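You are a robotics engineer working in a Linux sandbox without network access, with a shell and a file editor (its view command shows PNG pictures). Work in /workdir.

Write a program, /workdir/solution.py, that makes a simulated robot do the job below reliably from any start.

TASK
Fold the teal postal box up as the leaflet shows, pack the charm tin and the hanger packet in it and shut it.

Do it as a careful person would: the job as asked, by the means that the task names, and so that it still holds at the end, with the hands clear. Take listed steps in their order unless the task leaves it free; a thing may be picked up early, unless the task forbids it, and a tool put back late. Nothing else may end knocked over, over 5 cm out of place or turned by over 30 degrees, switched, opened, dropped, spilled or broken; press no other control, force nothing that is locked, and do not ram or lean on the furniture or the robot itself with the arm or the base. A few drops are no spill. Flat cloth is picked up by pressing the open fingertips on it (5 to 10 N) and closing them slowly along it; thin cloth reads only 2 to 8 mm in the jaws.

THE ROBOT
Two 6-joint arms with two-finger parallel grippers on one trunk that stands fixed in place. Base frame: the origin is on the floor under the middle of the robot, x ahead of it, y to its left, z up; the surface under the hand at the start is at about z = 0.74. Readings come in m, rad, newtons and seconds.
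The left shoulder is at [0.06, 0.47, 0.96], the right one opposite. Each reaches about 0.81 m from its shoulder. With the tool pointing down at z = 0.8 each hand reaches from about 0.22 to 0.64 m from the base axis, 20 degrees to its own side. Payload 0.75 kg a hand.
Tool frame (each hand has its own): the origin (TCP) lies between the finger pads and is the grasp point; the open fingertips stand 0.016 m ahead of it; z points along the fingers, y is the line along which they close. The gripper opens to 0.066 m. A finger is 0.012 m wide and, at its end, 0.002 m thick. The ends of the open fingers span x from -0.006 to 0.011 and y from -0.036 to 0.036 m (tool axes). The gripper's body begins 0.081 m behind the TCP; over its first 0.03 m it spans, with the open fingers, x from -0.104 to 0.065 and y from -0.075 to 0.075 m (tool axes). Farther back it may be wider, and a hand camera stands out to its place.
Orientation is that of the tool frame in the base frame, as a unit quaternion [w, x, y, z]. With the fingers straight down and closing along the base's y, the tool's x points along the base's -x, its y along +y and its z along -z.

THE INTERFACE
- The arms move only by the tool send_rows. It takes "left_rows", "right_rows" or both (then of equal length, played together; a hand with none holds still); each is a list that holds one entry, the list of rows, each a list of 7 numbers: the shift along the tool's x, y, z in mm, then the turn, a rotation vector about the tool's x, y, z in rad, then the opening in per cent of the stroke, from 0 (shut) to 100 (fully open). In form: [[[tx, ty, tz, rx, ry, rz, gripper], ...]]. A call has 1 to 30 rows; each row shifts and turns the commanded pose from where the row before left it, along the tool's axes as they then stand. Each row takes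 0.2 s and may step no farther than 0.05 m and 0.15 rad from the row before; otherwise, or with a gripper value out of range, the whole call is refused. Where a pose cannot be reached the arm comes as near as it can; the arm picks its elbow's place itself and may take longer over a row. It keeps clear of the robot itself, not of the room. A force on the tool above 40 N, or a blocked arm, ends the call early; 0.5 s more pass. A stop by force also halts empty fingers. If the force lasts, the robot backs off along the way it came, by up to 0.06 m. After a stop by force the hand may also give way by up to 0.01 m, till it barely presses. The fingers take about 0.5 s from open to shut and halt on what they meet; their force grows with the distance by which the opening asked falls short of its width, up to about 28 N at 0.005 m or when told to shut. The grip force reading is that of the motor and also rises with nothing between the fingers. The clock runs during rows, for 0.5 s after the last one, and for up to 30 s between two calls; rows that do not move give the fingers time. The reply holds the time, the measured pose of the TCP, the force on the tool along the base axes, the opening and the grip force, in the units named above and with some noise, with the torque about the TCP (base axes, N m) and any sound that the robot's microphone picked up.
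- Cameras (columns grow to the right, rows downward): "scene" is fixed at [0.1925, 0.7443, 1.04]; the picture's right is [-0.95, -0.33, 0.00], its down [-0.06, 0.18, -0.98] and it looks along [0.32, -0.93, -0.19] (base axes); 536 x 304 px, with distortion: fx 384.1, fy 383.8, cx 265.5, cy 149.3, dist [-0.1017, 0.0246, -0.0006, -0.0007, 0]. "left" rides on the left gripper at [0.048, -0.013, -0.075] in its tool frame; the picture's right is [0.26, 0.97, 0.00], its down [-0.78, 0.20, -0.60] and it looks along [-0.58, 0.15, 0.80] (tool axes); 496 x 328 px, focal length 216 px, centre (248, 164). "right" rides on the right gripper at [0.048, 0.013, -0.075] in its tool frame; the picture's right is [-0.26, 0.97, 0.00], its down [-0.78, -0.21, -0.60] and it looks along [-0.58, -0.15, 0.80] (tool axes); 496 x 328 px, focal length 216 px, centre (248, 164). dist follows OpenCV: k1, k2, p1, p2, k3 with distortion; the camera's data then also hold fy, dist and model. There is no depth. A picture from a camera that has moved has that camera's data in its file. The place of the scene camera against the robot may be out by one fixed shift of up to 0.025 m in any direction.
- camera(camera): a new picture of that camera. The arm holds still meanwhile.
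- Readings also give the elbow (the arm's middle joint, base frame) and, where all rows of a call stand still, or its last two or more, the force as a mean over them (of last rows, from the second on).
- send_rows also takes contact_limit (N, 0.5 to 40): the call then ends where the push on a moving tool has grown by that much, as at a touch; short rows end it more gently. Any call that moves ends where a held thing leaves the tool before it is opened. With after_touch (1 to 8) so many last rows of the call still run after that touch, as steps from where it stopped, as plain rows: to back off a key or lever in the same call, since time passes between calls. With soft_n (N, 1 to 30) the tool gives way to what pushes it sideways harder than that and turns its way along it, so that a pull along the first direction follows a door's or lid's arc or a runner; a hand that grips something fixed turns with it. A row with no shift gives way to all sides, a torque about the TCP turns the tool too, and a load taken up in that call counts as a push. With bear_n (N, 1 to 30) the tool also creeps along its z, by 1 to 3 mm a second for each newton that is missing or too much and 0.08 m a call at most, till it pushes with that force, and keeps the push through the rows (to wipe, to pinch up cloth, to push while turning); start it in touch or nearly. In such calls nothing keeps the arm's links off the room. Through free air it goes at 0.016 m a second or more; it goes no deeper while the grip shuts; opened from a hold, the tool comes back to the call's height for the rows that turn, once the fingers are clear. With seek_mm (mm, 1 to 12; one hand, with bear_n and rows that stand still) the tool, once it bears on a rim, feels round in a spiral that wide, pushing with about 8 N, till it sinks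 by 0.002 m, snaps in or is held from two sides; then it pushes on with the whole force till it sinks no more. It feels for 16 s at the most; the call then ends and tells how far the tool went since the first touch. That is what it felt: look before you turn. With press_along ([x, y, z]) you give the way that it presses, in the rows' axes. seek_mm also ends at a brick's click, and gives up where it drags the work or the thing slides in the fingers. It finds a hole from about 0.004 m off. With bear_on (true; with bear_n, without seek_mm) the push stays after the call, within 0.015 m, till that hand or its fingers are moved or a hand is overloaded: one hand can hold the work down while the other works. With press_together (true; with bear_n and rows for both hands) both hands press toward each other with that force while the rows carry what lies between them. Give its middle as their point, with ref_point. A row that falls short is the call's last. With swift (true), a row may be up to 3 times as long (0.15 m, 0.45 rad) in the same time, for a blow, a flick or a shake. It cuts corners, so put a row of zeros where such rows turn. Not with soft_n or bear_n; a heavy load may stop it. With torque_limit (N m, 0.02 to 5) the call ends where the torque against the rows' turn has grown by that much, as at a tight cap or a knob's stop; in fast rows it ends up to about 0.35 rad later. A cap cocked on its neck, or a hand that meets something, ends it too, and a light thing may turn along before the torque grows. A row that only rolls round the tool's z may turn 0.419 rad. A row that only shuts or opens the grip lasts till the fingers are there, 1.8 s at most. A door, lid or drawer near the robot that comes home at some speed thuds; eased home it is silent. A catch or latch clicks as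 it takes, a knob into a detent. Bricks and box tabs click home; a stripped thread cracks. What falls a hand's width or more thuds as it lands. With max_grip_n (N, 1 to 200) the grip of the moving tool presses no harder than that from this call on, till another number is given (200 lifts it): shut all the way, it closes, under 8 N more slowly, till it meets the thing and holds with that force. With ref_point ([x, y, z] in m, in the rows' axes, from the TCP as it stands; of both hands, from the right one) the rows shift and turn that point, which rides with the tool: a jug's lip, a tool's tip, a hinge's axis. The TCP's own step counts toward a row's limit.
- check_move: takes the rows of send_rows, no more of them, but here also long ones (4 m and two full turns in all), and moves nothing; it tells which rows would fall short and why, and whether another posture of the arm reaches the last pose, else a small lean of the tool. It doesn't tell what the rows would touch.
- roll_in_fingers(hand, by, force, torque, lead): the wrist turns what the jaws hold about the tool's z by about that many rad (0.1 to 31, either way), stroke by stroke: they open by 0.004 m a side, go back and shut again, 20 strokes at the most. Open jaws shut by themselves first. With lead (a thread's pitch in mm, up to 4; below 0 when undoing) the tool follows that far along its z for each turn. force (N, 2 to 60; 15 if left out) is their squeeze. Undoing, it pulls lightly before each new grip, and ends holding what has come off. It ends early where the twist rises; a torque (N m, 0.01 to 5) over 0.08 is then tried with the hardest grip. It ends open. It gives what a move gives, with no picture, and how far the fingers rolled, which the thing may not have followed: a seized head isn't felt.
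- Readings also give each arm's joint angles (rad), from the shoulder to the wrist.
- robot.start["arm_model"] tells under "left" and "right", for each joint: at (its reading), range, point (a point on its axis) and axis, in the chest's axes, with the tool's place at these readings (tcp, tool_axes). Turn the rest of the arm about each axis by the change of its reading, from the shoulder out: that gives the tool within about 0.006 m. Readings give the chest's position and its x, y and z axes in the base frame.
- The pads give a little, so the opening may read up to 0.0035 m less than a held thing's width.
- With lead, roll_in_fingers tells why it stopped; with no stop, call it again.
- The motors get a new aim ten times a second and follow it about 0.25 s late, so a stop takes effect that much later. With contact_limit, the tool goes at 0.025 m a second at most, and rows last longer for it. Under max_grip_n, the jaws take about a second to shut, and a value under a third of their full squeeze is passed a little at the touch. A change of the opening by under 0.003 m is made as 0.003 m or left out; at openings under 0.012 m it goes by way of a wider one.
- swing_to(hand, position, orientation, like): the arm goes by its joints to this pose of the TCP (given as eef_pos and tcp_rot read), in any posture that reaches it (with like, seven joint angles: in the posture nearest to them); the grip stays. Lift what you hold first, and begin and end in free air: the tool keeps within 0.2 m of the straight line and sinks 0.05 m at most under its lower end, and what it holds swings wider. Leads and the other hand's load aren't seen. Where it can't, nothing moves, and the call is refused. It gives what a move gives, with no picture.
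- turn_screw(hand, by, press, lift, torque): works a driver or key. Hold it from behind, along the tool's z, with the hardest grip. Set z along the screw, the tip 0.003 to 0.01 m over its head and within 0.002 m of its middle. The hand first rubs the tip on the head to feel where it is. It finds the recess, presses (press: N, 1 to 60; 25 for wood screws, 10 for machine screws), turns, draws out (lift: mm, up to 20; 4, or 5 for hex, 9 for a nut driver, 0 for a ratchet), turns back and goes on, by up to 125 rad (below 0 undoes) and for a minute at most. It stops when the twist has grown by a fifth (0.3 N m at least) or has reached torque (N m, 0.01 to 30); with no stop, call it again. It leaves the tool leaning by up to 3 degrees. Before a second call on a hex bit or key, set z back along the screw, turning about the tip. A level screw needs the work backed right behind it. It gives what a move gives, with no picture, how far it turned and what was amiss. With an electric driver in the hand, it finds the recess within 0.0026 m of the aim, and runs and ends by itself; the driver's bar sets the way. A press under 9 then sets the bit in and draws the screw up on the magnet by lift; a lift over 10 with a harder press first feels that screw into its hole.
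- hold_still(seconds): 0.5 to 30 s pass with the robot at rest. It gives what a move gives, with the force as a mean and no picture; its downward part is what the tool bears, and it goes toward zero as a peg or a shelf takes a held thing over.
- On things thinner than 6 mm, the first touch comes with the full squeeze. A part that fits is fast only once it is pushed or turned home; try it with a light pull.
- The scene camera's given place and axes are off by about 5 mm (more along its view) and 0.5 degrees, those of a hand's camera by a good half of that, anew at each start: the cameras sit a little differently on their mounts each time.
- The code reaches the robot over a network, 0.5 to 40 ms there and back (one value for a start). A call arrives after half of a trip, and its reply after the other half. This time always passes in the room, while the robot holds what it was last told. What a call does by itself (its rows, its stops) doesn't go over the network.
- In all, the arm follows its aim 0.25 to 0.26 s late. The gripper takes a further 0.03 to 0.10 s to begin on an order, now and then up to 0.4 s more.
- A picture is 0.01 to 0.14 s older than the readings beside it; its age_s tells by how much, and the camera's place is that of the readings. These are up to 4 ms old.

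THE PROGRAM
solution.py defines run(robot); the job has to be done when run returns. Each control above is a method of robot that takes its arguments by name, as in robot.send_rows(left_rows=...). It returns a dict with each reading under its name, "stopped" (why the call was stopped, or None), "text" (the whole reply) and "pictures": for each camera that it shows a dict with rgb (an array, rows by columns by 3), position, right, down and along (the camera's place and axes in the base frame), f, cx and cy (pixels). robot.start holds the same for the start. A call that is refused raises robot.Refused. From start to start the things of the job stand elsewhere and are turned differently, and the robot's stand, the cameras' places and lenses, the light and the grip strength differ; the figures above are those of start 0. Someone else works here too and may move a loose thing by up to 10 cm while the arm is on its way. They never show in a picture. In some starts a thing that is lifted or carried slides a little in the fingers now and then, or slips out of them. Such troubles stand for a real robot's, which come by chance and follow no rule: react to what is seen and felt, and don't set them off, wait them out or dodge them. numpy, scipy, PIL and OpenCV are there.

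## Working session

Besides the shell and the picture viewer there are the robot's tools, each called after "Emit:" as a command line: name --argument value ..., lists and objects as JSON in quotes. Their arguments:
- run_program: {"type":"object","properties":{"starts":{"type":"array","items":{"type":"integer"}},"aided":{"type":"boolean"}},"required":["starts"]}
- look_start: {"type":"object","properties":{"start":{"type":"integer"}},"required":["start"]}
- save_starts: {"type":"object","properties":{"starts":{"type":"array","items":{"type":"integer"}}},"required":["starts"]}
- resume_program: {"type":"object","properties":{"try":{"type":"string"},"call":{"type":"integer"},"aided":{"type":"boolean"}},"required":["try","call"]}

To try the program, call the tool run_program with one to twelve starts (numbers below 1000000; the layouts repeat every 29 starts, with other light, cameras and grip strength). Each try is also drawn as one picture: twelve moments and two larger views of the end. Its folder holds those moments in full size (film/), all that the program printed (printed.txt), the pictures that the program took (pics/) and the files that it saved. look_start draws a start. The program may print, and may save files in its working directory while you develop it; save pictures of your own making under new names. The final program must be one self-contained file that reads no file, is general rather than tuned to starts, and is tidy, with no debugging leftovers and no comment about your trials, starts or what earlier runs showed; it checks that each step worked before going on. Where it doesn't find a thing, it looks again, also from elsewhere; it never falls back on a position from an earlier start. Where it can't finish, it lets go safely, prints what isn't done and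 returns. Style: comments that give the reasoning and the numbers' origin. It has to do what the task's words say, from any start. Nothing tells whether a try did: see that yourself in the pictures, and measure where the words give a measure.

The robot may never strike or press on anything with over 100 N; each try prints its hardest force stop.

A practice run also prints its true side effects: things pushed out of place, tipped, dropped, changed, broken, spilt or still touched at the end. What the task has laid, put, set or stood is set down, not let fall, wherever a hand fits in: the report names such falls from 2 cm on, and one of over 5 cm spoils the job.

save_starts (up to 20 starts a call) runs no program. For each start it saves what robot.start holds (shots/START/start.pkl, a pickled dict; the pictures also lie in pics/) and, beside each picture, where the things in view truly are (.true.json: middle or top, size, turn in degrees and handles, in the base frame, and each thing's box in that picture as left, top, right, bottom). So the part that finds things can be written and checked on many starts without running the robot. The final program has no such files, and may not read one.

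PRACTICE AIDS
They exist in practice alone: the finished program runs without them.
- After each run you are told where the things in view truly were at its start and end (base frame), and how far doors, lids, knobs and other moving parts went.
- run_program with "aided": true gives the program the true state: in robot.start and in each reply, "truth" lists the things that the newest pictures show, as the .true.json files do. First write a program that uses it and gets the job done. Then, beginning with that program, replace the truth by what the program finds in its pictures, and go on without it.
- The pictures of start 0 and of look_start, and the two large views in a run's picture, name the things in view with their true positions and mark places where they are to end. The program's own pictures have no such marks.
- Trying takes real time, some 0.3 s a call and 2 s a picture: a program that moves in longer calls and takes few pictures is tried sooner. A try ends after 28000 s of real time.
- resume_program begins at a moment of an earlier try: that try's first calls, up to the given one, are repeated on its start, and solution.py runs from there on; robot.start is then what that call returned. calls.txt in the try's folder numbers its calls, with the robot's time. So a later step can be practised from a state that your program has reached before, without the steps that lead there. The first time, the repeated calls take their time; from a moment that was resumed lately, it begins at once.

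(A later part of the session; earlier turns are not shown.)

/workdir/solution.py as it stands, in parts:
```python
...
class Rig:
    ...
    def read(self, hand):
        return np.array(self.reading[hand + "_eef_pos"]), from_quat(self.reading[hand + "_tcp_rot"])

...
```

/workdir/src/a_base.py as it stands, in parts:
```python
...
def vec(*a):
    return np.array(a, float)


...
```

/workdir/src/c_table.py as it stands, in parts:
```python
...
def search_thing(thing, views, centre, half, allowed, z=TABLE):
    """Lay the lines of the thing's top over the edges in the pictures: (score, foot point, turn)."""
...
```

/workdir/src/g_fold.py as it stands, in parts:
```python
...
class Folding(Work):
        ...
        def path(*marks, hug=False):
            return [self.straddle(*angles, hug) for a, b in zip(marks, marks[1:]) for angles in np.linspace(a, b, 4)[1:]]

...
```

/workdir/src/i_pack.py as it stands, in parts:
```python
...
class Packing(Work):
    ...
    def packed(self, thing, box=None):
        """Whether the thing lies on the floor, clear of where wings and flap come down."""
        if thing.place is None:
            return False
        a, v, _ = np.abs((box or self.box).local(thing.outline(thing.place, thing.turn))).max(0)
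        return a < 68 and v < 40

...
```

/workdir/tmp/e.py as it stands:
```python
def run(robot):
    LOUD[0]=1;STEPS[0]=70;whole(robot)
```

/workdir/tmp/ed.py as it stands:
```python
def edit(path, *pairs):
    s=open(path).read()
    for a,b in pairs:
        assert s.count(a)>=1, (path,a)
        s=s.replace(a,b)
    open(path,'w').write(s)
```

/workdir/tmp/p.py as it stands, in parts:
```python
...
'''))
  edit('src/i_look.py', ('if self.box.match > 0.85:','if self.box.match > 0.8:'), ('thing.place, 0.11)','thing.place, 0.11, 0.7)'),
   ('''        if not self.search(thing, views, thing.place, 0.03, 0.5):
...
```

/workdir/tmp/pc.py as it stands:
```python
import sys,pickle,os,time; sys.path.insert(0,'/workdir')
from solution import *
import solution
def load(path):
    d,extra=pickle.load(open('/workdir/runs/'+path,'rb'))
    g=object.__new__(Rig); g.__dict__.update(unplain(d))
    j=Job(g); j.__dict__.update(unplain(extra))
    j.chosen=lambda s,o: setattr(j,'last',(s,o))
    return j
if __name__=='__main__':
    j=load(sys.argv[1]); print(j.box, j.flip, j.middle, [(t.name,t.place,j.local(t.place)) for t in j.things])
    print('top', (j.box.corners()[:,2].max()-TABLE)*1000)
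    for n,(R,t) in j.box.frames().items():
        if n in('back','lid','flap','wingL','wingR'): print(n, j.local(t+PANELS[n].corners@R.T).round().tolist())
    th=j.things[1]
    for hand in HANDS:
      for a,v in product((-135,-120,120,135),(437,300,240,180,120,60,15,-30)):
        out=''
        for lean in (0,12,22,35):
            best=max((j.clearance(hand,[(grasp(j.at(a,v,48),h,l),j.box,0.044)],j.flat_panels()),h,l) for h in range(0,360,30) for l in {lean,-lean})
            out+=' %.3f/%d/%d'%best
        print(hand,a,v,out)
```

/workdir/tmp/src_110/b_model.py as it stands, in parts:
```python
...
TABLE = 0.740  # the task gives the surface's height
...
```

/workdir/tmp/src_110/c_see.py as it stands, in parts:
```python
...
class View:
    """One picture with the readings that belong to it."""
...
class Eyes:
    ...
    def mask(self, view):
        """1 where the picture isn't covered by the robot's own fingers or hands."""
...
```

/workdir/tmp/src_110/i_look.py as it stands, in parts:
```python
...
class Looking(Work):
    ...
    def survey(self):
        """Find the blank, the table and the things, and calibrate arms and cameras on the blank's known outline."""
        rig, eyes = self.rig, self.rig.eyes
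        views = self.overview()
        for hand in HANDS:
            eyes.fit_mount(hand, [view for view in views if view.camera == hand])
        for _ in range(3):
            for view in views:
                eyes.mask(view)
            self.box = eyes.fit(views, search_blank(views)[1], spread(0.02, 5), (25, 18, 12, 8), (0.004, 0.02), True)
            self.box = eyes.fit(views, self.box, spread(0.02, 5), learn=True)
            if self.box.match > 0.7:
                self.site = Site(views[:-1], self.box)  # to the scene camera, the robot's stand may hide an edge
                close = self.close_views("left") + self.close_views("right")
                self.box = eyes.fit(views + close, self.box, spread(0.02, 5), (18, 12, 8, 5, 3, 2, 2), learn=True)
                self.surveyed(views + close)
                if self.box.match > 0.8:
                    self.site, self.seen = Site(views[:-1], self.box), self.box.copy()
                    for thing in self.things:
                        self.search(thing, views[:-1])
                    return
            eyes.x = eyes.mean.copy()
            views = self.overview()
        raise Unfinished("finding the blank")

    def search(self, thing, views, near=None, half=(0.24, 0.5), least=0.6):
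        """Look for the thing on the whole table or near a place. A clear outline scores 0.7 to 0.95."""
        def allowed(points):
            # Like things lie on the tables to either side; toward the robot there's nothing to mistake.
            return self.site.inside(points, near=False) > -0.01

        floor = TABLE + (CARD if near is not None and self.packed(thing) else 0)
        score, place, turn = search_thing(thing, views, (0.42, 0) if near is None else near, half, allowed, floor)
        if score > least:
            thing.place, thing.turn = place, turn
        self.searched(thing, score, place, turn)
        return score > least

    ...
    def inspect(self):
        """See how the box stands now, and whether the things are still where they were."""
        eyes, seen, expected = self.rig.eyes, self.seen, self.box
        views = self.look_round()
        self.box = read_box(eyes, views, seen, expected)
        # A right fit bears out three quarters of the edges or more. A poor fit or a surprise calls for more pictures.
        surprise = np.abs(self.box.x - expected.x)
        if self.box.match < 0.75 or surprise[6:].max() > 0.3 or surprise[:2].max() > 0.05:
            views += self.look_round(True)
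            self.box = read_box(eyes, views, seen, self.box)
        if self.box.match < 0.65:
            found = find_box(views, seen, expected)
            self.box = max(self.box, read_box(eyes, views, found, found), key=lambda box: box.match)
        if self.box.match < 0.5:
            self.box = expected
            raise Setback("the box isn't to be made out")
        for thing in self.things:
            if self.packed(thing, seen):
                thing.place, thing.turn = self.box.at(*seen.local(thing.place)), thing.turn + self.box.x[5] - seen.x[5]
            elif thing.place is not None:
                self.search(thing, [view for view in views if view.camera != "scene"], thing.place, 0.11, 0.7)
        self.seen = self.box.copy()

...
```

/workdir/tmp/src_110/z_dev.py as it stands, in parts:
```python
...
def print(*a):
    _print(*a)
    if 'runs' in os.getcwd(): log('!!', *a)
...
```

```bash
cd /workdir && cat > tmp/x.py <<'EOF'
import sys; sys.path.insert(0,'tmp')
from ed import edit
edit('src/i_look.py',
('''    def search(self, thing, views, near=None, half=(0.24, 0.5), least=0.6):
        """Look for the thing on the whole table or near a place. A clear outline scores 0.7 to 0.95."""
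''','''    def likeliest(self, thing, views, near, half):
        """Score, place and turn of what looks most like the thing. A clear outline scores 0.7 to 0.95."""
'''),
('''        score, place, turn = search_thing(thing, views, (0.42, 0) if near is None else near, half, allowed, floor)
''','''        return search_thing(thing, views, (0.42, 0) if near is None else near, half, allowed, floor)

    def search(self, thing, views, near=None, half=(0.24, 0.5), least=0.6):
        """Look for the thing on the whole table or near a place."""
        score, place, turn = self.likeliest(thing, views, near, half)
'''),
('''        for thing in self.things:
            if self.packed(thing, seen):''','''        views = [view for view in views if view.camera != "scene"]
        for thing in self.things:
            if self.packed(thing, seen):'''),
('''                self.search(thing, [view for view in views if view.camera != "scene"], thing.place, 0.11, 0.7)
''','''                # Seen aslant, one long side of the packet looks like the other, so a new place has to be clearly better.
                unmoved = self.likeliest(thing, views, thing.place, 0.008)[0]
                self.search(thing, views, thing.place, 0.11, max(0.7, unmoved + 0.2))
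'''))
EOF
python3 tmp/x.py; sh mk.sh tmp/e.py; cat > tmp/x2.py <<'EOF'
import sys,glob,re; sys.path.insert(0,'/workdir/tmp')
from pc import *
from multiprocessing import Pool
def f(d):
    out=[]; fl=open(d+'/looks.pkl','rb'); looks=[]
    while True:
        try: looks.append(pickle.load(fl)[0])
        except EOFError: break
    for ns in looks:
        if len(ns)<3 or not os.path.exists(d+'/ck_%d.pkl'%ns[-1]): continue
        j=load(os.path.basename(d)+'/ck_%d.pkl'%ns[-1]); vs=[]
        for n in ns[:2]:
            cam,pic,rd,ex,tb=pickle.load(open(d+'/v%04d.pkl'%n,'rb')); v=View(cam,pic,rd); j.rig.eyes.place(v); j.rig.eyes.mask(v); vs.append(v)
        for t in j.things:
            tr=j.rig.things.get(t.name)
            if tr is None or t.place is None or j.packed(t): continue
            P=vec(*tr['centre'][:2],TABLE)+np.r_[(j.box.x-j.rig.tb.x)[:2],0]
            near=j.likeliest(t,vs,P,0.008)[0]; s,p,_=j.likeliest(t,vs,P,0.11)
            other=max(j.likeliest(t,vs,P+o,0.008)[0] for o in (vec(0.04,0,0),vec(0,0.06,0),vec(-0.03,-0.05,0)))
            out.append((t.name[0],near,s,np.linalg.norm(p-P),other))
    return out
if __name__=='__main__':
    with Pool(2) as p: R=sum(p.map(f,sorted(glob.glob('/workdir/runs/113_*'))),[])
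    print(len(R),'aliases:',[(r[0],round(r[1],2),round(r[2],2),round(r[3]*1e3)) for r in R if r[3]>0.015 and r[2]>0.62])
    print('blocked if moved:',sum(r[2]>0.7 and r[2]<r[4]+0.2 for r in R),'of',sum(r[2]>0.7 for r in R))
EOF
OMP_NUM_THREADS=1 python3 tmp/x2.py
```

```text
334 aliases: [('h', 0.67, 0.76, 35), ('h', 0.67, 0.76, 37), ('h', 0.66, 0.71, 38), ('h', 0.7, 0.71, 35), ('h', 0.59, 0.65, 34), ('h', 0.61, 0.63, 34), ('h', 0.57, 0.72, 35), ('h', 0.54, 0.7, 35), ('h', 0.56, 0.7, 34), ('h', 0.59, 0.64, 35), ('h', 0.57, 0.69, 37), ('h', 0.7, 0.71, 38), ('h', 0.7, 0.7, 38), ('h', 0.7, 0.67, 38), ('h', 0.64, 0.73, 37), ('h', 0.56, 0.72, 36), ('h', 0.66, 0.63, 34), ('h', 0.69, 0.65, 38), ('h', 0.71, 0.75, 41), ('h', 0.64, 0.65, 44), ('h', 0.72, 0.72, 40), ('h', 0.68, 0.69, 43), ('h', 0.64, 0.69, 42), ('h', 0.62, 0.65, 44), ('h', 0.65, 0.65, 44), ('h', 0.74, 0.76, 42), ('h', 0.74, 0.78, 42), ('h', 0.6, 0.74, 40), ('h', 0.62, 0.73, 39), ('h', 0.67, 0.7, 41), ('h', 0.71, 0.73, 43), ('h', 0.63, 0.67, 38), ('h', 0.61, 0.67, 38), ('h', 0.62, 0.64, 39)]
blocked if moved: 0 of 223
```

```bash
cd /workdir && cat fin.sh && sh fin.sh && wc solution.py && python3 -c "import ast;ast.parse(open('solution.py').read());print('ok')" && awk 'length>130{print FILENAME": "FNR": "length}' solution.py; python3 -m pyflakes solution.py 2>&1 | head -20
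```

```text
# the final build: no dev overlay, no hooks
cd /workdir; cat src/[a-y]_*.py | grep -vE '^\s+self\.(note|chosen|followed|surveyed|searched|glanced)\(' > ${1:-solution.py}
  2433  16190 126079 solution.py
ok
solution.py: 2181: 131
python3.13: No module named pyflakes
```

```bash
cd /workdir && sed -n 1,480p solution.py
```

```text
"""Fold the teal postal box up, pack the charm tin and the hanger packet in it and shut it.

The box is modelled as a chain of rigid panels and fitted to the pictures. The flat blank's known outline also serves to
calibrate the arms and the cameras. One arm works at the lid's end, the other at the front; the box is slid to wherever both
reach what the next fold needs. After every step the box is looked at, and a step that hasn't worked is done again.

Card springs back: a crease keeps about 0.59 of the greatest angle it was bent to. So sides, ears and wings are bent to some
155 degrees to stand at 90. The back wall can't be overbent against the sides and stands only with the lid tucked in, so the
lid's wings and flap are creased first, while the table backs the lid.

Lengths are in m and angles of the box in degrees; places on the box, given to at(), on() and touching(), are in mm.
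"""
from collections import namedtuple
from functools import lru_cache
from itertools import permutations, product

import cv2
import numpy as np
from numpy.lib.stride_tricks import sliding_window_view
from scipy import ndimage
from scipy.spatial import cKDTree
from scipy.spatial.transform import Rotation

X, Y, Z = np.eye(3)
HANDS = ("left", "right")
DOWN = np.diag([-1.0, 1.0, -1.0])  # the tool's axes with the fingers straight down, closing along y


# ---------------------------------------------------------------- geometry
def vec(*a):
    return np.array(a, float)


def unit(a):
    return np.asarray(a, float) / np.linalg.norm(a)


def wrap(angle):
    return (angle + np.pi) % (2 * np.pi) - np.pi


def rot(axis, deg):
    return Rotation.from_rotvec(unit(axis) * np.radians(deg)).as_matrix()


def expm(rv):
    return cv2.Rodrigues(np.asarray(rv, float))[0]


def logm(R):
    return Rotation.from_matrix(R).as_rotvec()


def from_quat(q):
    return Rotation.from_quat([q[1], q[2], q[3], q[0]]).as_matrix()


def to_quat(R):
    q = Rotation.from_matrix(R).as_quat()
    return [float(q[3]), float(q[0]), float(q[1]), float(q[2])]


def frame(z, x=None, y=None):
    """The axes that have this z, and x or y as near to the given direction as can be."""
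    z = unit(z)
    if x is not None:
        y = unit(np.cross(z, x))
    else:
        y = unit(y - z * np.dot(y, z))
    return np.column_stack([np.cross(y, z), y, z])


def ry(a):
    c, s = np.cos(a), np.sin(a)
    return np.array([[c, 0, s], [0, 1, 0], [-s, 0, c]])


def rz(a):
    c, s = np.cos(a), np.sin(a)
    return np.array([[c, -s, 0], [s, c, 0], [0, 0, 1]])


# ---------------------------------------------------------------- the arms' links
# All from the robot's arm_model. The third of its seven joint readings is always zero and is left out.
SHOULDER = {"left": vec(0.06, 0.47, 0.96), "right": vec(0.06, -0.47, 0.96)}
UPPER, FORE, HAND = 0.3058, 0.300, 0.1997
KNEE = 0.196  # rad by which the elbow stands ahead of the upper arm's axis
SIGN = {"left": -1.0, "right": 1.0}  # the left arm is the right one's mirror image


def fk(hand, q, full=False):
    """The tool's pose at these joint angles; with full, also each joint's axis and a point on it."""
    s = SIGN[hand]
    A = rz(s * q[0])
    elbow = SHOULDER[hand] + A @ ry(q[1] + KNEE) @ Z * UPPER
    B = A @ ry(q[1] + q[2])
    wrist = elbow + B @ Z * FORE
    C = B @ rz(s * q[3]) @ ry(q[4])
    R = C @ rz(s * q[5])
    p = wrist + R[:, 2] * HAND
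    if full:
        axes = np.array([s * Z, A[:, 1], A[:, 1], s * B[:, 2], C[:, 1], s * C[:, 2]])
        pts = np.array([SHOULDER[hand], SHOULDER[hand], elbow, wrist, wrist, wrist])
        return p, R, axes, pts
    return p, R


def ik(hand, p, R, flip=False):
    """Joint angles with the elbow up, and the wrist's distance from the shoulder; flip bends the wrist the other way."""
    s = SIGN[hand]
    w = p - R[:, 2] * HAND - SHOULDER[hand]
    d = np.linalg.norm(w)
    dd = min(d, UPPER + FORE - 1e-6)
    phi = np.arctan2(w[1], w[0])
    pitch = np.arctan2(np.hypot(w[0], w[1]), w[2])
    a = np.arccos((UPPER**2 + dd**2 - FORE**2) / (2 * UPPER * dd))
    b = np.arccos((FORE**2 + dd**2 - UPPER**2) / (2 * FORE * dd))
    q1 = pitch - a - KNEE
    q2 = pitch + b - q1
    W = (rz(phi) @ ry(q1 + q2)).T @ R
    q4 = np.arccos(np.clip(W[2, 2], -1, 1)) * (-1 if flip else 1)
    k = np.sign(q4) or 1
    q3 = np.arctan2(k * W[1, 2], k * W[0, 2])
    q5 = np.arctan2(k * W[2, 1], -k * W[2, 0])
    return vec(s * phi, q1, q2, s * q3, q4, s * q5), d


# ---------------------------------------------------------------- the box as a chain of panels
TABLE = 0.740  # the task gives the surface's height
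CARD = 0.0028  # the card's thickness


def _mirror(half):
    return half + [(-u, v) for u, v in half[::-1]]


def _panels():
    """Parent, a point of the crease, direction away from it and outline of each panel, in mm as measured on the flat
    blank: u runs along the front wall, v toward the lid, both from the floor's middle. fear, bear: front and back ear."""
    out = {"base": (None, (0, 0), (0, 1), _mirror([(76.5, -54.2), (76.5, 54.2)])),
           "front": ("base", (0, -54.2), (0, -1), _mirror([(77.5, -93.2), (77.5, -54.2)])),
           "top": ("front", (0, -93.2), (0, -1), _mirror([(74, -99.9), (74, -93.2)])),
           "inner": ("top", (0, -99.9), (0, -1), _mirror([(71, -137), (74, -99.9)])),
           "back": ("base", (0, 54.2), (0, 1), _mirror([(76.5, 54.2), (76.5, 93.1)])),
           "lid": ("back", (0, 93.1), (0, 1), _mirror([(72, 93.1), (72, 191.1)])),
           "flap": ("lid", (0, 191.1), (0, 1), _mirror([(66.7, 191.1), (55.5, 221.3)]))}
    for tag, s in (("R", 1), ("L", -1)):
        def own(pts):
            return [(s * u, v) for u, v in pts[::s]]
        out["side" + tag] = ("base", (s * 76.5, 0), (s, 0),
                             own([(76.5, -50.7), (115.5, -50.7), (115.5, 50.7), (76.5, 50.7)]))
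        out["fear" + tag] = ("side" + tag, (s * 96.7, -50.7), (0, -1),
                             own([(79.3, -100), (104, -100), (113.8, -81), (113.8, -50.7), (79.3, -50.7)]))
        out["bear" + tag] = ("side" + tag, (s * 96.7, 50.7), (0, 1),
                             own([(79.3, 50.7), (113.8, 50.7), (113.8, 78), (104, 97), (79.3, 97)]))
        out["wing" + tag] = ("lid", (s * 72, 142), (s, 0),
                             own([(72, 97), (80, 101.5), (89.5, 109.5), (103.8, 133), (103.8, 171.3), (72, 185)]))
    return out


class Panel:
    def __init__(self, name, parent, hinge, outward, outline):
        self.name, self.parent = name, parent
        self.hinge = vec(*hinge, 0) / 1000
        self.outward = vec(*outward, 0)
        self.axis = np.cross(self.outward, Z)
        self.corners = np.array([(u, v, 0) for u, v in outline], float) / 1000
        along = np.roll(self.corners, -1, 0) - self.corners
        self.lengths = np.linalg.norm(along, axis=1)
        self.along = along / self.lengths[:, None]
        self.normals = np.cross(self.along, Z)
        self.planes = np.vstack([self.normals, Z, -Z])
        self.limits = np.r_[(self.normals * self.corners).sum(1), CARD / 2, CARD / 2]

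    def covers(self, points):
        return (points @ self.planes[:-2].T <= self.limits[:-2]).all(-1)

    def strike(self, R, t, origin, rays):
        """How near each ray meets the panel (1 / ray lengths; 0 or less: not at all), and whether on teal."""
        normals = self.planes @ R.T
        gaps = self.limits - normals @ (origin - t) + 1e-9
        if gaps.min() > 0:
            return np.zeros(rays.shape[1:]), np.zeros(rays.shape[1:], bool)
        nearness = np.tensordot((normals / gaps[:, None]).astype(rays.dtype), rays, 1)
        entry = nearness[gaps < 0].min(0)
        return entry * (entry > nearness[gaps > 0].max(0)), ~(nearness[(gaps < 0) & self.cut] == entry).any(0)


def _mark_cut_faces(panels):
    """An edge is a crease where another panel lies beyond its middle; elsewhere it shows the brown cut card."""
    for panel in panels.values():
        beyond = panel.corners + panel.along * panel.lengths[:, None] / 2 + panel.normals * 0.0005
        panel.cut = np.r_[~np.any([other.covers(beyond) for other in panels.values()], 0), False, False]
    return panels


PANELS = _mark_cut_faces({name: Panel(name, *data) for name, data in _panels().items()})
HINGES = [name for name in PANELS if name != "base"]


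# With the tabs in their slots the tray's creases can stand only so.
LATCHED = dict(front=89, top=80, inner=99, sideR=91, sideL=91, fearR=89, fearL=89)


def lineage(name):
    """The creases between the floor and this panel."""
    return [] if name == "base" else lineage(PANELS[name].parent) + [name]


class Box:
    """Pose of the floor panel's middle (x, y, z, two small tilts, yaw) and the creases' angles."""

    def __init__(self, x, y, yaw):
        self.x = np.zeros(6 + len(HINGES))
        self.x[:6] = x, y, TABLE + CARD / 2, 0, 0, yaw

    def copy(self, **angles):
        other = Box(0, 0, 0)
        other.x = self.x.copy()
        for name, deg in angles.items():
            other[name] = deg
        return other

    def __getitem__(self, name):
        return np.degrees(self.x[6 + HINGES.index(name)])

    def __setitem__(self, name, deg):
        self.x[6 + HINGES.index(name)] = np.radians(deg)

    @property
    def R(self):
        return expm(vec(self.x[3], self.x[4], 0)) @ rz(self.x[5])

    def at(self, u, v, w):
        """Base-frame point from millimetres along, across and above the table."""
        return vec(self.x[0], self.x[1], TABLE) + rz(self.x[5]) @ vec(u, v, w) / 1000

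    def dir(self, u, v, w):
        return rz(self.x[5]) @ unit(vec(u, v, w))

    def local(self, p):
        return (np.asarray(p) - vec(self.x[0], self.x[1], TABLE)) @ rz(self.x[5]) * 1000

    def frames(self):
        """For each panel, the turn and shift that take it from the flat blank to where it is."""
        out = {"base": (self.R, self.x[:3])}
        for name, angle in zip(HINGES, self.x[6:]):
            panel = PANELS[name]
            R, t = out[panel.parent]
            turn = expm(panel.axis * angle)
            out[name] = (R @ turn, t + R @ (panel.hinge - turn @ panel.hinge))
        return out

    def rolled(self):
        """The front wall stands by itself only with the inner wall's tabs in their slots."""
        return self["front"] > 80 and self["top"] + self["inner"] > 165

    def corners(self):
        return np.vstack([t + PANELS[name].corners @ R.T for name, (R, t) in self.frames().items()])

    def on(self, name, u, v, w=0):
        """Where the point (u, v) of the flat blank now is, w mm off the panel's inner face side."""
        R, t = self.frames()[name]
        return t + R @ vec(u, v, w) / 1000


def _edge_samples(step=0.005):
    """Points along all edges. The inner wall's end is drawn straight, but its two tabs jut 2 mm beyond that line."""
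    rows = []
    for k, panel in enumerate(PANELS.values()):
        for a, d, n, length in zip(panel.corners, panel.along, panel.normals, panel.lengths):
            count = int(length / step)
            for s in (np.arange(count) + 0.5) / max(count, 1):
                u, v, _ = point = a + d * length * s
                jut = 0 if v > -0.1369 else 0.002 if 0.025 < abs(u) < 0.059 else -0.001
                rows.append([k, *point, *d, *(n * jut)])
    rows = np.array(rows)
    return rows[:, 0].astype(int), rows[:, 1:4], rows[:, 4:7], rows[:, 7:10]


EDGE_PANEL, EDGE_POINT, EDGE_ALONG, EDGE_JUT = _edge_samples()
MOVES = np.array([[hinge in lineage(name) for hinge in HINGES] for name in PANELS])


def cast(frames, origin, rays):
    """How near each ray meets the box, and whether on teal."""
    rays = np.ascontiguousarray(np.moveaxis(rays, -1, 0), np.float32)
    nearest, teal = np.zeros(rays.shape[1:]), np.zeros(rays.shape[1:], bool)
    for name, (R, t) in frames.items():
        near, face = PANELS[name].strike(R, t, origin, rays)
        teal = np.where(near > nearest, face, teal)
        nearest = np.maximum(near, nearest)
    return nearest, teal


# ---------------------------------------------------------------- the fingers
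def finger(width, side, back=False):
    """Corners of one finger's tapering end in the tool frame; with back, of the whole finger. The figures, in mm,
    follow the finger's outline in the hand's camera."""
    pts = [(x, y, 16.1) for x in (-1.4, 8.1) for y in (0.1, 2.8)]
    pts += [(x, y, -30) for x in (-17.9, 17.9) for y in (4.55, 21.3)]
    if back:
        pts += [(x, y, -52) for x in (-22, 31) for y in (4.5, 25)]
        pts += [(x, y, -74) for x in (-20, 20) for y in (4.5, 25)]
    pts = np.array(pts) / 1000
    pts[:, 1] = side * (pts[:, 1] + width / 2)
    return pts


def cuboid(x, y, z):
    return np.array([(a, b, c) for a in x for b in y for c in z]) / 1000


# Rail, motor, camera and wrist, in the tool frame, from the task's figures for the gripper's body.
HAND_BODY = [cuboid((-24, 24), (-75, 75), (-112, -74)), cuboid((-104, -20), (-30, 30), (-150, -100)),
             cuboid((20, 65), (-28, 28), (-100, -68)), cuboid((-32, 32), (-35, 35), (-230, -110))]


def skin(corners, step=0.012):
    """Points all over a block whose eight corners are listed as cuboid lists them."""
    block = corners.reshape(2, 2, 2, 3)
    counts = [int(np.linalg.norm(np.diff(block, axis=k), axis=-1).max() / step) + 2 for k in range(3)]
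    s = np.stack(np.meshgrid(*(np.linspace(0, 1, n) for n in counts)), -1).reshape(-1, 3)
    s = s[((s == 0) | (s == 1)).any(1)]
    return np.einsum("ni,nj,nk,ijkc->nc", *(np.column_stack([1 - t, t]) for t in s.T), block)


BODY_SKIN = np.vstack([skin(part) for part in HAND_BODY])


@lru_cache(maxsize=None)
def _shut_finger_skin(side, step):
    return np.vstack([skin(finger(0, side, True)[k:k + 8], step if k == 0 else 0.008) for k in (0, 4, 8)])


def finger_skin(width, sides=(-1, 1), step=0.006):
    return np.vstack([_shut_finger_skin(s, step) + Y * s * width / 2 for s in sides])


# ---------------------------------------------------------------- pictures
def sample(image, xy):
    return ndimage.map_coordinates(image, [xy[..., 1], xy[..., 0]], order=1, cval=np.nan)


class View:
    """One picture with the readings that belong to it."""

    def __init__(self, camera, picture, reading):
        self.camera = camera
        self.rgb = np.asarray(picture["rgb"])
        self.size = self.rgb.shape[1::-1]
        self.focal = vec(picture["f"], picture.get("fy", picture["f"]))
        self.centre = vec(picture["cx"], picture["cy"])
        self.dist = np.asarray(picture.get("dist", np.zeros(5)), float)
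        axes = np.column_stack([picture["right"], picture["down"], picture["along"]])
        self.given = np.array(picture["position"], float), Rotation.from_matrix(axes).as_matrix()
        self.arms = {h: (np.array(reading[h + "_eef_pos"]), from_quat(reading[h + "_tcp_rot"]),
                         np.delete(reading[h + "_joint angles"], 2), reading[h + "_grip_width"]) for h in HANDS}
        self.smooth = smooth = cv2.GaussianBlur(self.rgb.astype(np.float32), (0, 0), 0.6)
        self.light = smooth.sum(-1)
        # Lack of red as a share of the light: about 0.3 on the box in light and shade, under 0 on wood and cut card.
        self.teal = (smooth[..., 1] + 0.5 * smooth[..., 2] - 1.5 * smooth[..., 0]) / (self.light + 30)
        self.t, self.R = self.given
        self.slip, self.grids = np.zeros(6), {}  # slip: this picture's own small error of the camera's pose

    def project(self, points, t=None, R=None):
        q = (points - (self.t if t is None else t)) @ (self.R if R is None else R)
        xy = q[..., :2] / np.maximum(q[..., 2:], 1e-3)
        if self.dist.any():
            k1, k2, p1, p2, _ = self.dist
            x, y = xy[..., 0], xy[..., 1]
            r2 = np.minimum(x * x + y * y, 1.5)
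            k = 1 + k1 * r2 + k2 * r2 * r2
            xy = np.stack([x * k + 2 * p1 * x * y + p2 * (r2 + 2 * x * x),
                           y * k + p1 * (r2 + 2 * y * y) + 2 * p2 * x * y], -1)
        return xy * self.focal + self.centre

    def rays(self, pixels):
        seen = (np.asarray(pixels, float) - self.centre) / self.focal
        xy = seen
        for _ in range(5 if self.dist.any() else 0):
            r2 = (xy * xy).sum(-1, keepdims=True)
            xy = seen / (1 + self.dist[0] * r2 + self.dist[1] * r2 * r2)
        return np.concatenate([xy, np.ones_like(xy[..., :1])], -1) @ self.R.T

    def agreement(self, frames, stride=1):
        """Draw the box into the picture and add up, over the pixels that come out teal, how teal they are."""
        if stride not in self.grids:
            pixels = np.mgrid[:self.size[1]:stride, :self.size[0]:stride][::-1].transpose(1, 2, 0)
            # Where it is too dark to tell a colour, a pixel doesn't count against the box.
            vote = np.clip((self.teal - 0.11) / 0.1, -np.clip((self.light - 100) / 100, 0, 1), 1) * self.free
            self.grids[stride] = np.float32(self.rays(pixels) @ self.R).transpose(2, 0, 1).copy(), vote[::stride, ::stride]
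        rays, vote = self.grids[stride]
        nearest, teal = np.zeros(vote.shape, np.float32), np.zeros(vote.shape, bool)
        for name, (R, t) in frames.items():
            xy = self.project(t + PANELS[name].corners @ R.T)
            low, high = (np.clip(end / stride, 0, 1000).astype(int) for end in (xy.min(0) - 4, xy.max(0) + 6))
            part = np.s_[low[1]:high[1], low[0]:high[0]]
            near, face = PANELS[name].strike(self.R.T @ R, (t - self.t) @ self.R, 0, rays[:, part[0], part[1]])
            np.copyto(teal[part], face, where=near > nearest[part])
            np.maximum(nearest[part], near, out=nearest[part])
        return vote[teal].sum() * stride ** 2


def nominal_mount(hand):
    """The hand camera's place and axes in the tool frame, as the task gives them."""
    s = -SIGN[hand]
    along = unit(vec(-0.5762, s * 0.153, 0.8028))
    right = vec(s * 0.2563, 0.9666, 0)
    right = unit(right - along * (right @ along))
    return vec(0.048, -s * 0.0125, -0.075), np.column_stack([right, np.cross(along, right), along])


def find_step(image, xy, normal, reach, usable=None, rising=False):
    """Strongest fall of image along each normal within reach px: offset, size, level before and after."""
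    ks = np.arange(-reach - 2.0, reach + 2.01, 0.5)
    line = xy[:, None] + normal[:, None] * ks[None, :, None]
    values = sample(image, line) * (-1 if rising else 1)
    if usable is not None:
        values[~(sample(usable, line) > 0.99)] = np.nan
    fall = np.nan_to_num(values[:, :-8] - values[:, 8:])
    j = (fall * (1 - 0.25 * np.abs(ks[4:-4]) / reach)).argmax(1)
    part = np.take_along_axis(values, j[:, None] + np.arange(9), 1)
    size = np.nan_to_num(part[:, 0] - part[:, -1])
    share = np.clip((part - part[:, -1:]) / np.maximum(size, 1e-6)[:, None], 0, 1)
    offset = ks[j] + 0.5 * (share.sum(1) - 0.5)
    size[np.isnan(offset)] = 0
    return np.nan_to_num(offset), size, np.nan_to_num(part[:, 0]), np.nan_to_num(part[:, -1])


class Eyes:
    """Joint offsets and camera mounts, and the fit of the box model to pictures."""
    ARM = {"left": 0, "right": 12}  # x holds six joint offsets and six numbers of the mount per arm, then the scene camera's
    SCENE, COUNT = 24, 30

    def __init__(self):
        self.x, self.mean = np.zeros((2, self.COUNT))
        # Prior sigmas, after the errors that the task states: some degrees at the wrist, some mm at the cameras.
        arm = np.r_[np.radians([2, 1, 1, 5, 2, 3]), [0.003] * 3, [0.004] * 3]
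        self.info = np.diag(1 / np.r_[arm, arm, [0.015] * 3, [0.008] * 3] ** 2)

    def offsets(self, hand):
        return self.x[self.ARM[hand]:][:6]

    def mount(self, hand):
        t, R = nominal_mount(hand)
        x = self.x[self.ARM[hand] + 6:][:6]
        return t + x[:3], expm(x[3:]) @ R

    def true_pose(self, hand, p, R, q):
        p0, R0 = fk(hand, q)
        p1, R1 = fk(hand, q + self.offsets(hand))
        turn = R1 @ R0.T
        return p1 + turn @ (p - p0), turn @ R

    def place(self, view):
        """Set the view's camera pose; return how it shifts and turns with each unknown (6 x COUNT)."""
        J = np.zeros((6, self.COUNT))
        if view.camera == "scene":
            x = self.x[self.SCENE:]
            t, R = view.given[0] + x[:3], expm(x[3:]) @ view.given[1]
            J[:, self.SCENE:] = np.eye(6)
        else:
            h, i = view.camera, self.ARM[view.camera]
            p, Rt = self.true_pose(h, *view.arms[h][:3])
            tm, Rm = self.mount(h)
            t, R = p + Rt @ tm, Rt @ Rm
            _, _, axes, points = fk(h, view.arms[h][2] + self.offsets(h), True)
            J[:3, i:i + 6], J[3:, i:i + 6] = np.cross(axes, t - points).T, axes.T
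            J[:3, i + 6:i + 9], J[3:, i + 9:i + 12] = Rt, Rt
        view.t, view.R = t + view.slip[:3], expm(view.slip[3:]) @ R
        return J

    def mask(self, view):
        """1 where the picture isn't covered by the robot's own fingers or hands."""
        self.place(view)
        free = np.ones(view.rgb.shape[:2], np.float32)
        for h in HANDS:
            p, R = self.true_pose(h, *view.arms[h][:3])
            parts = [finger(view.arms[h][3], s, True) for s in (-1, 1)]
```

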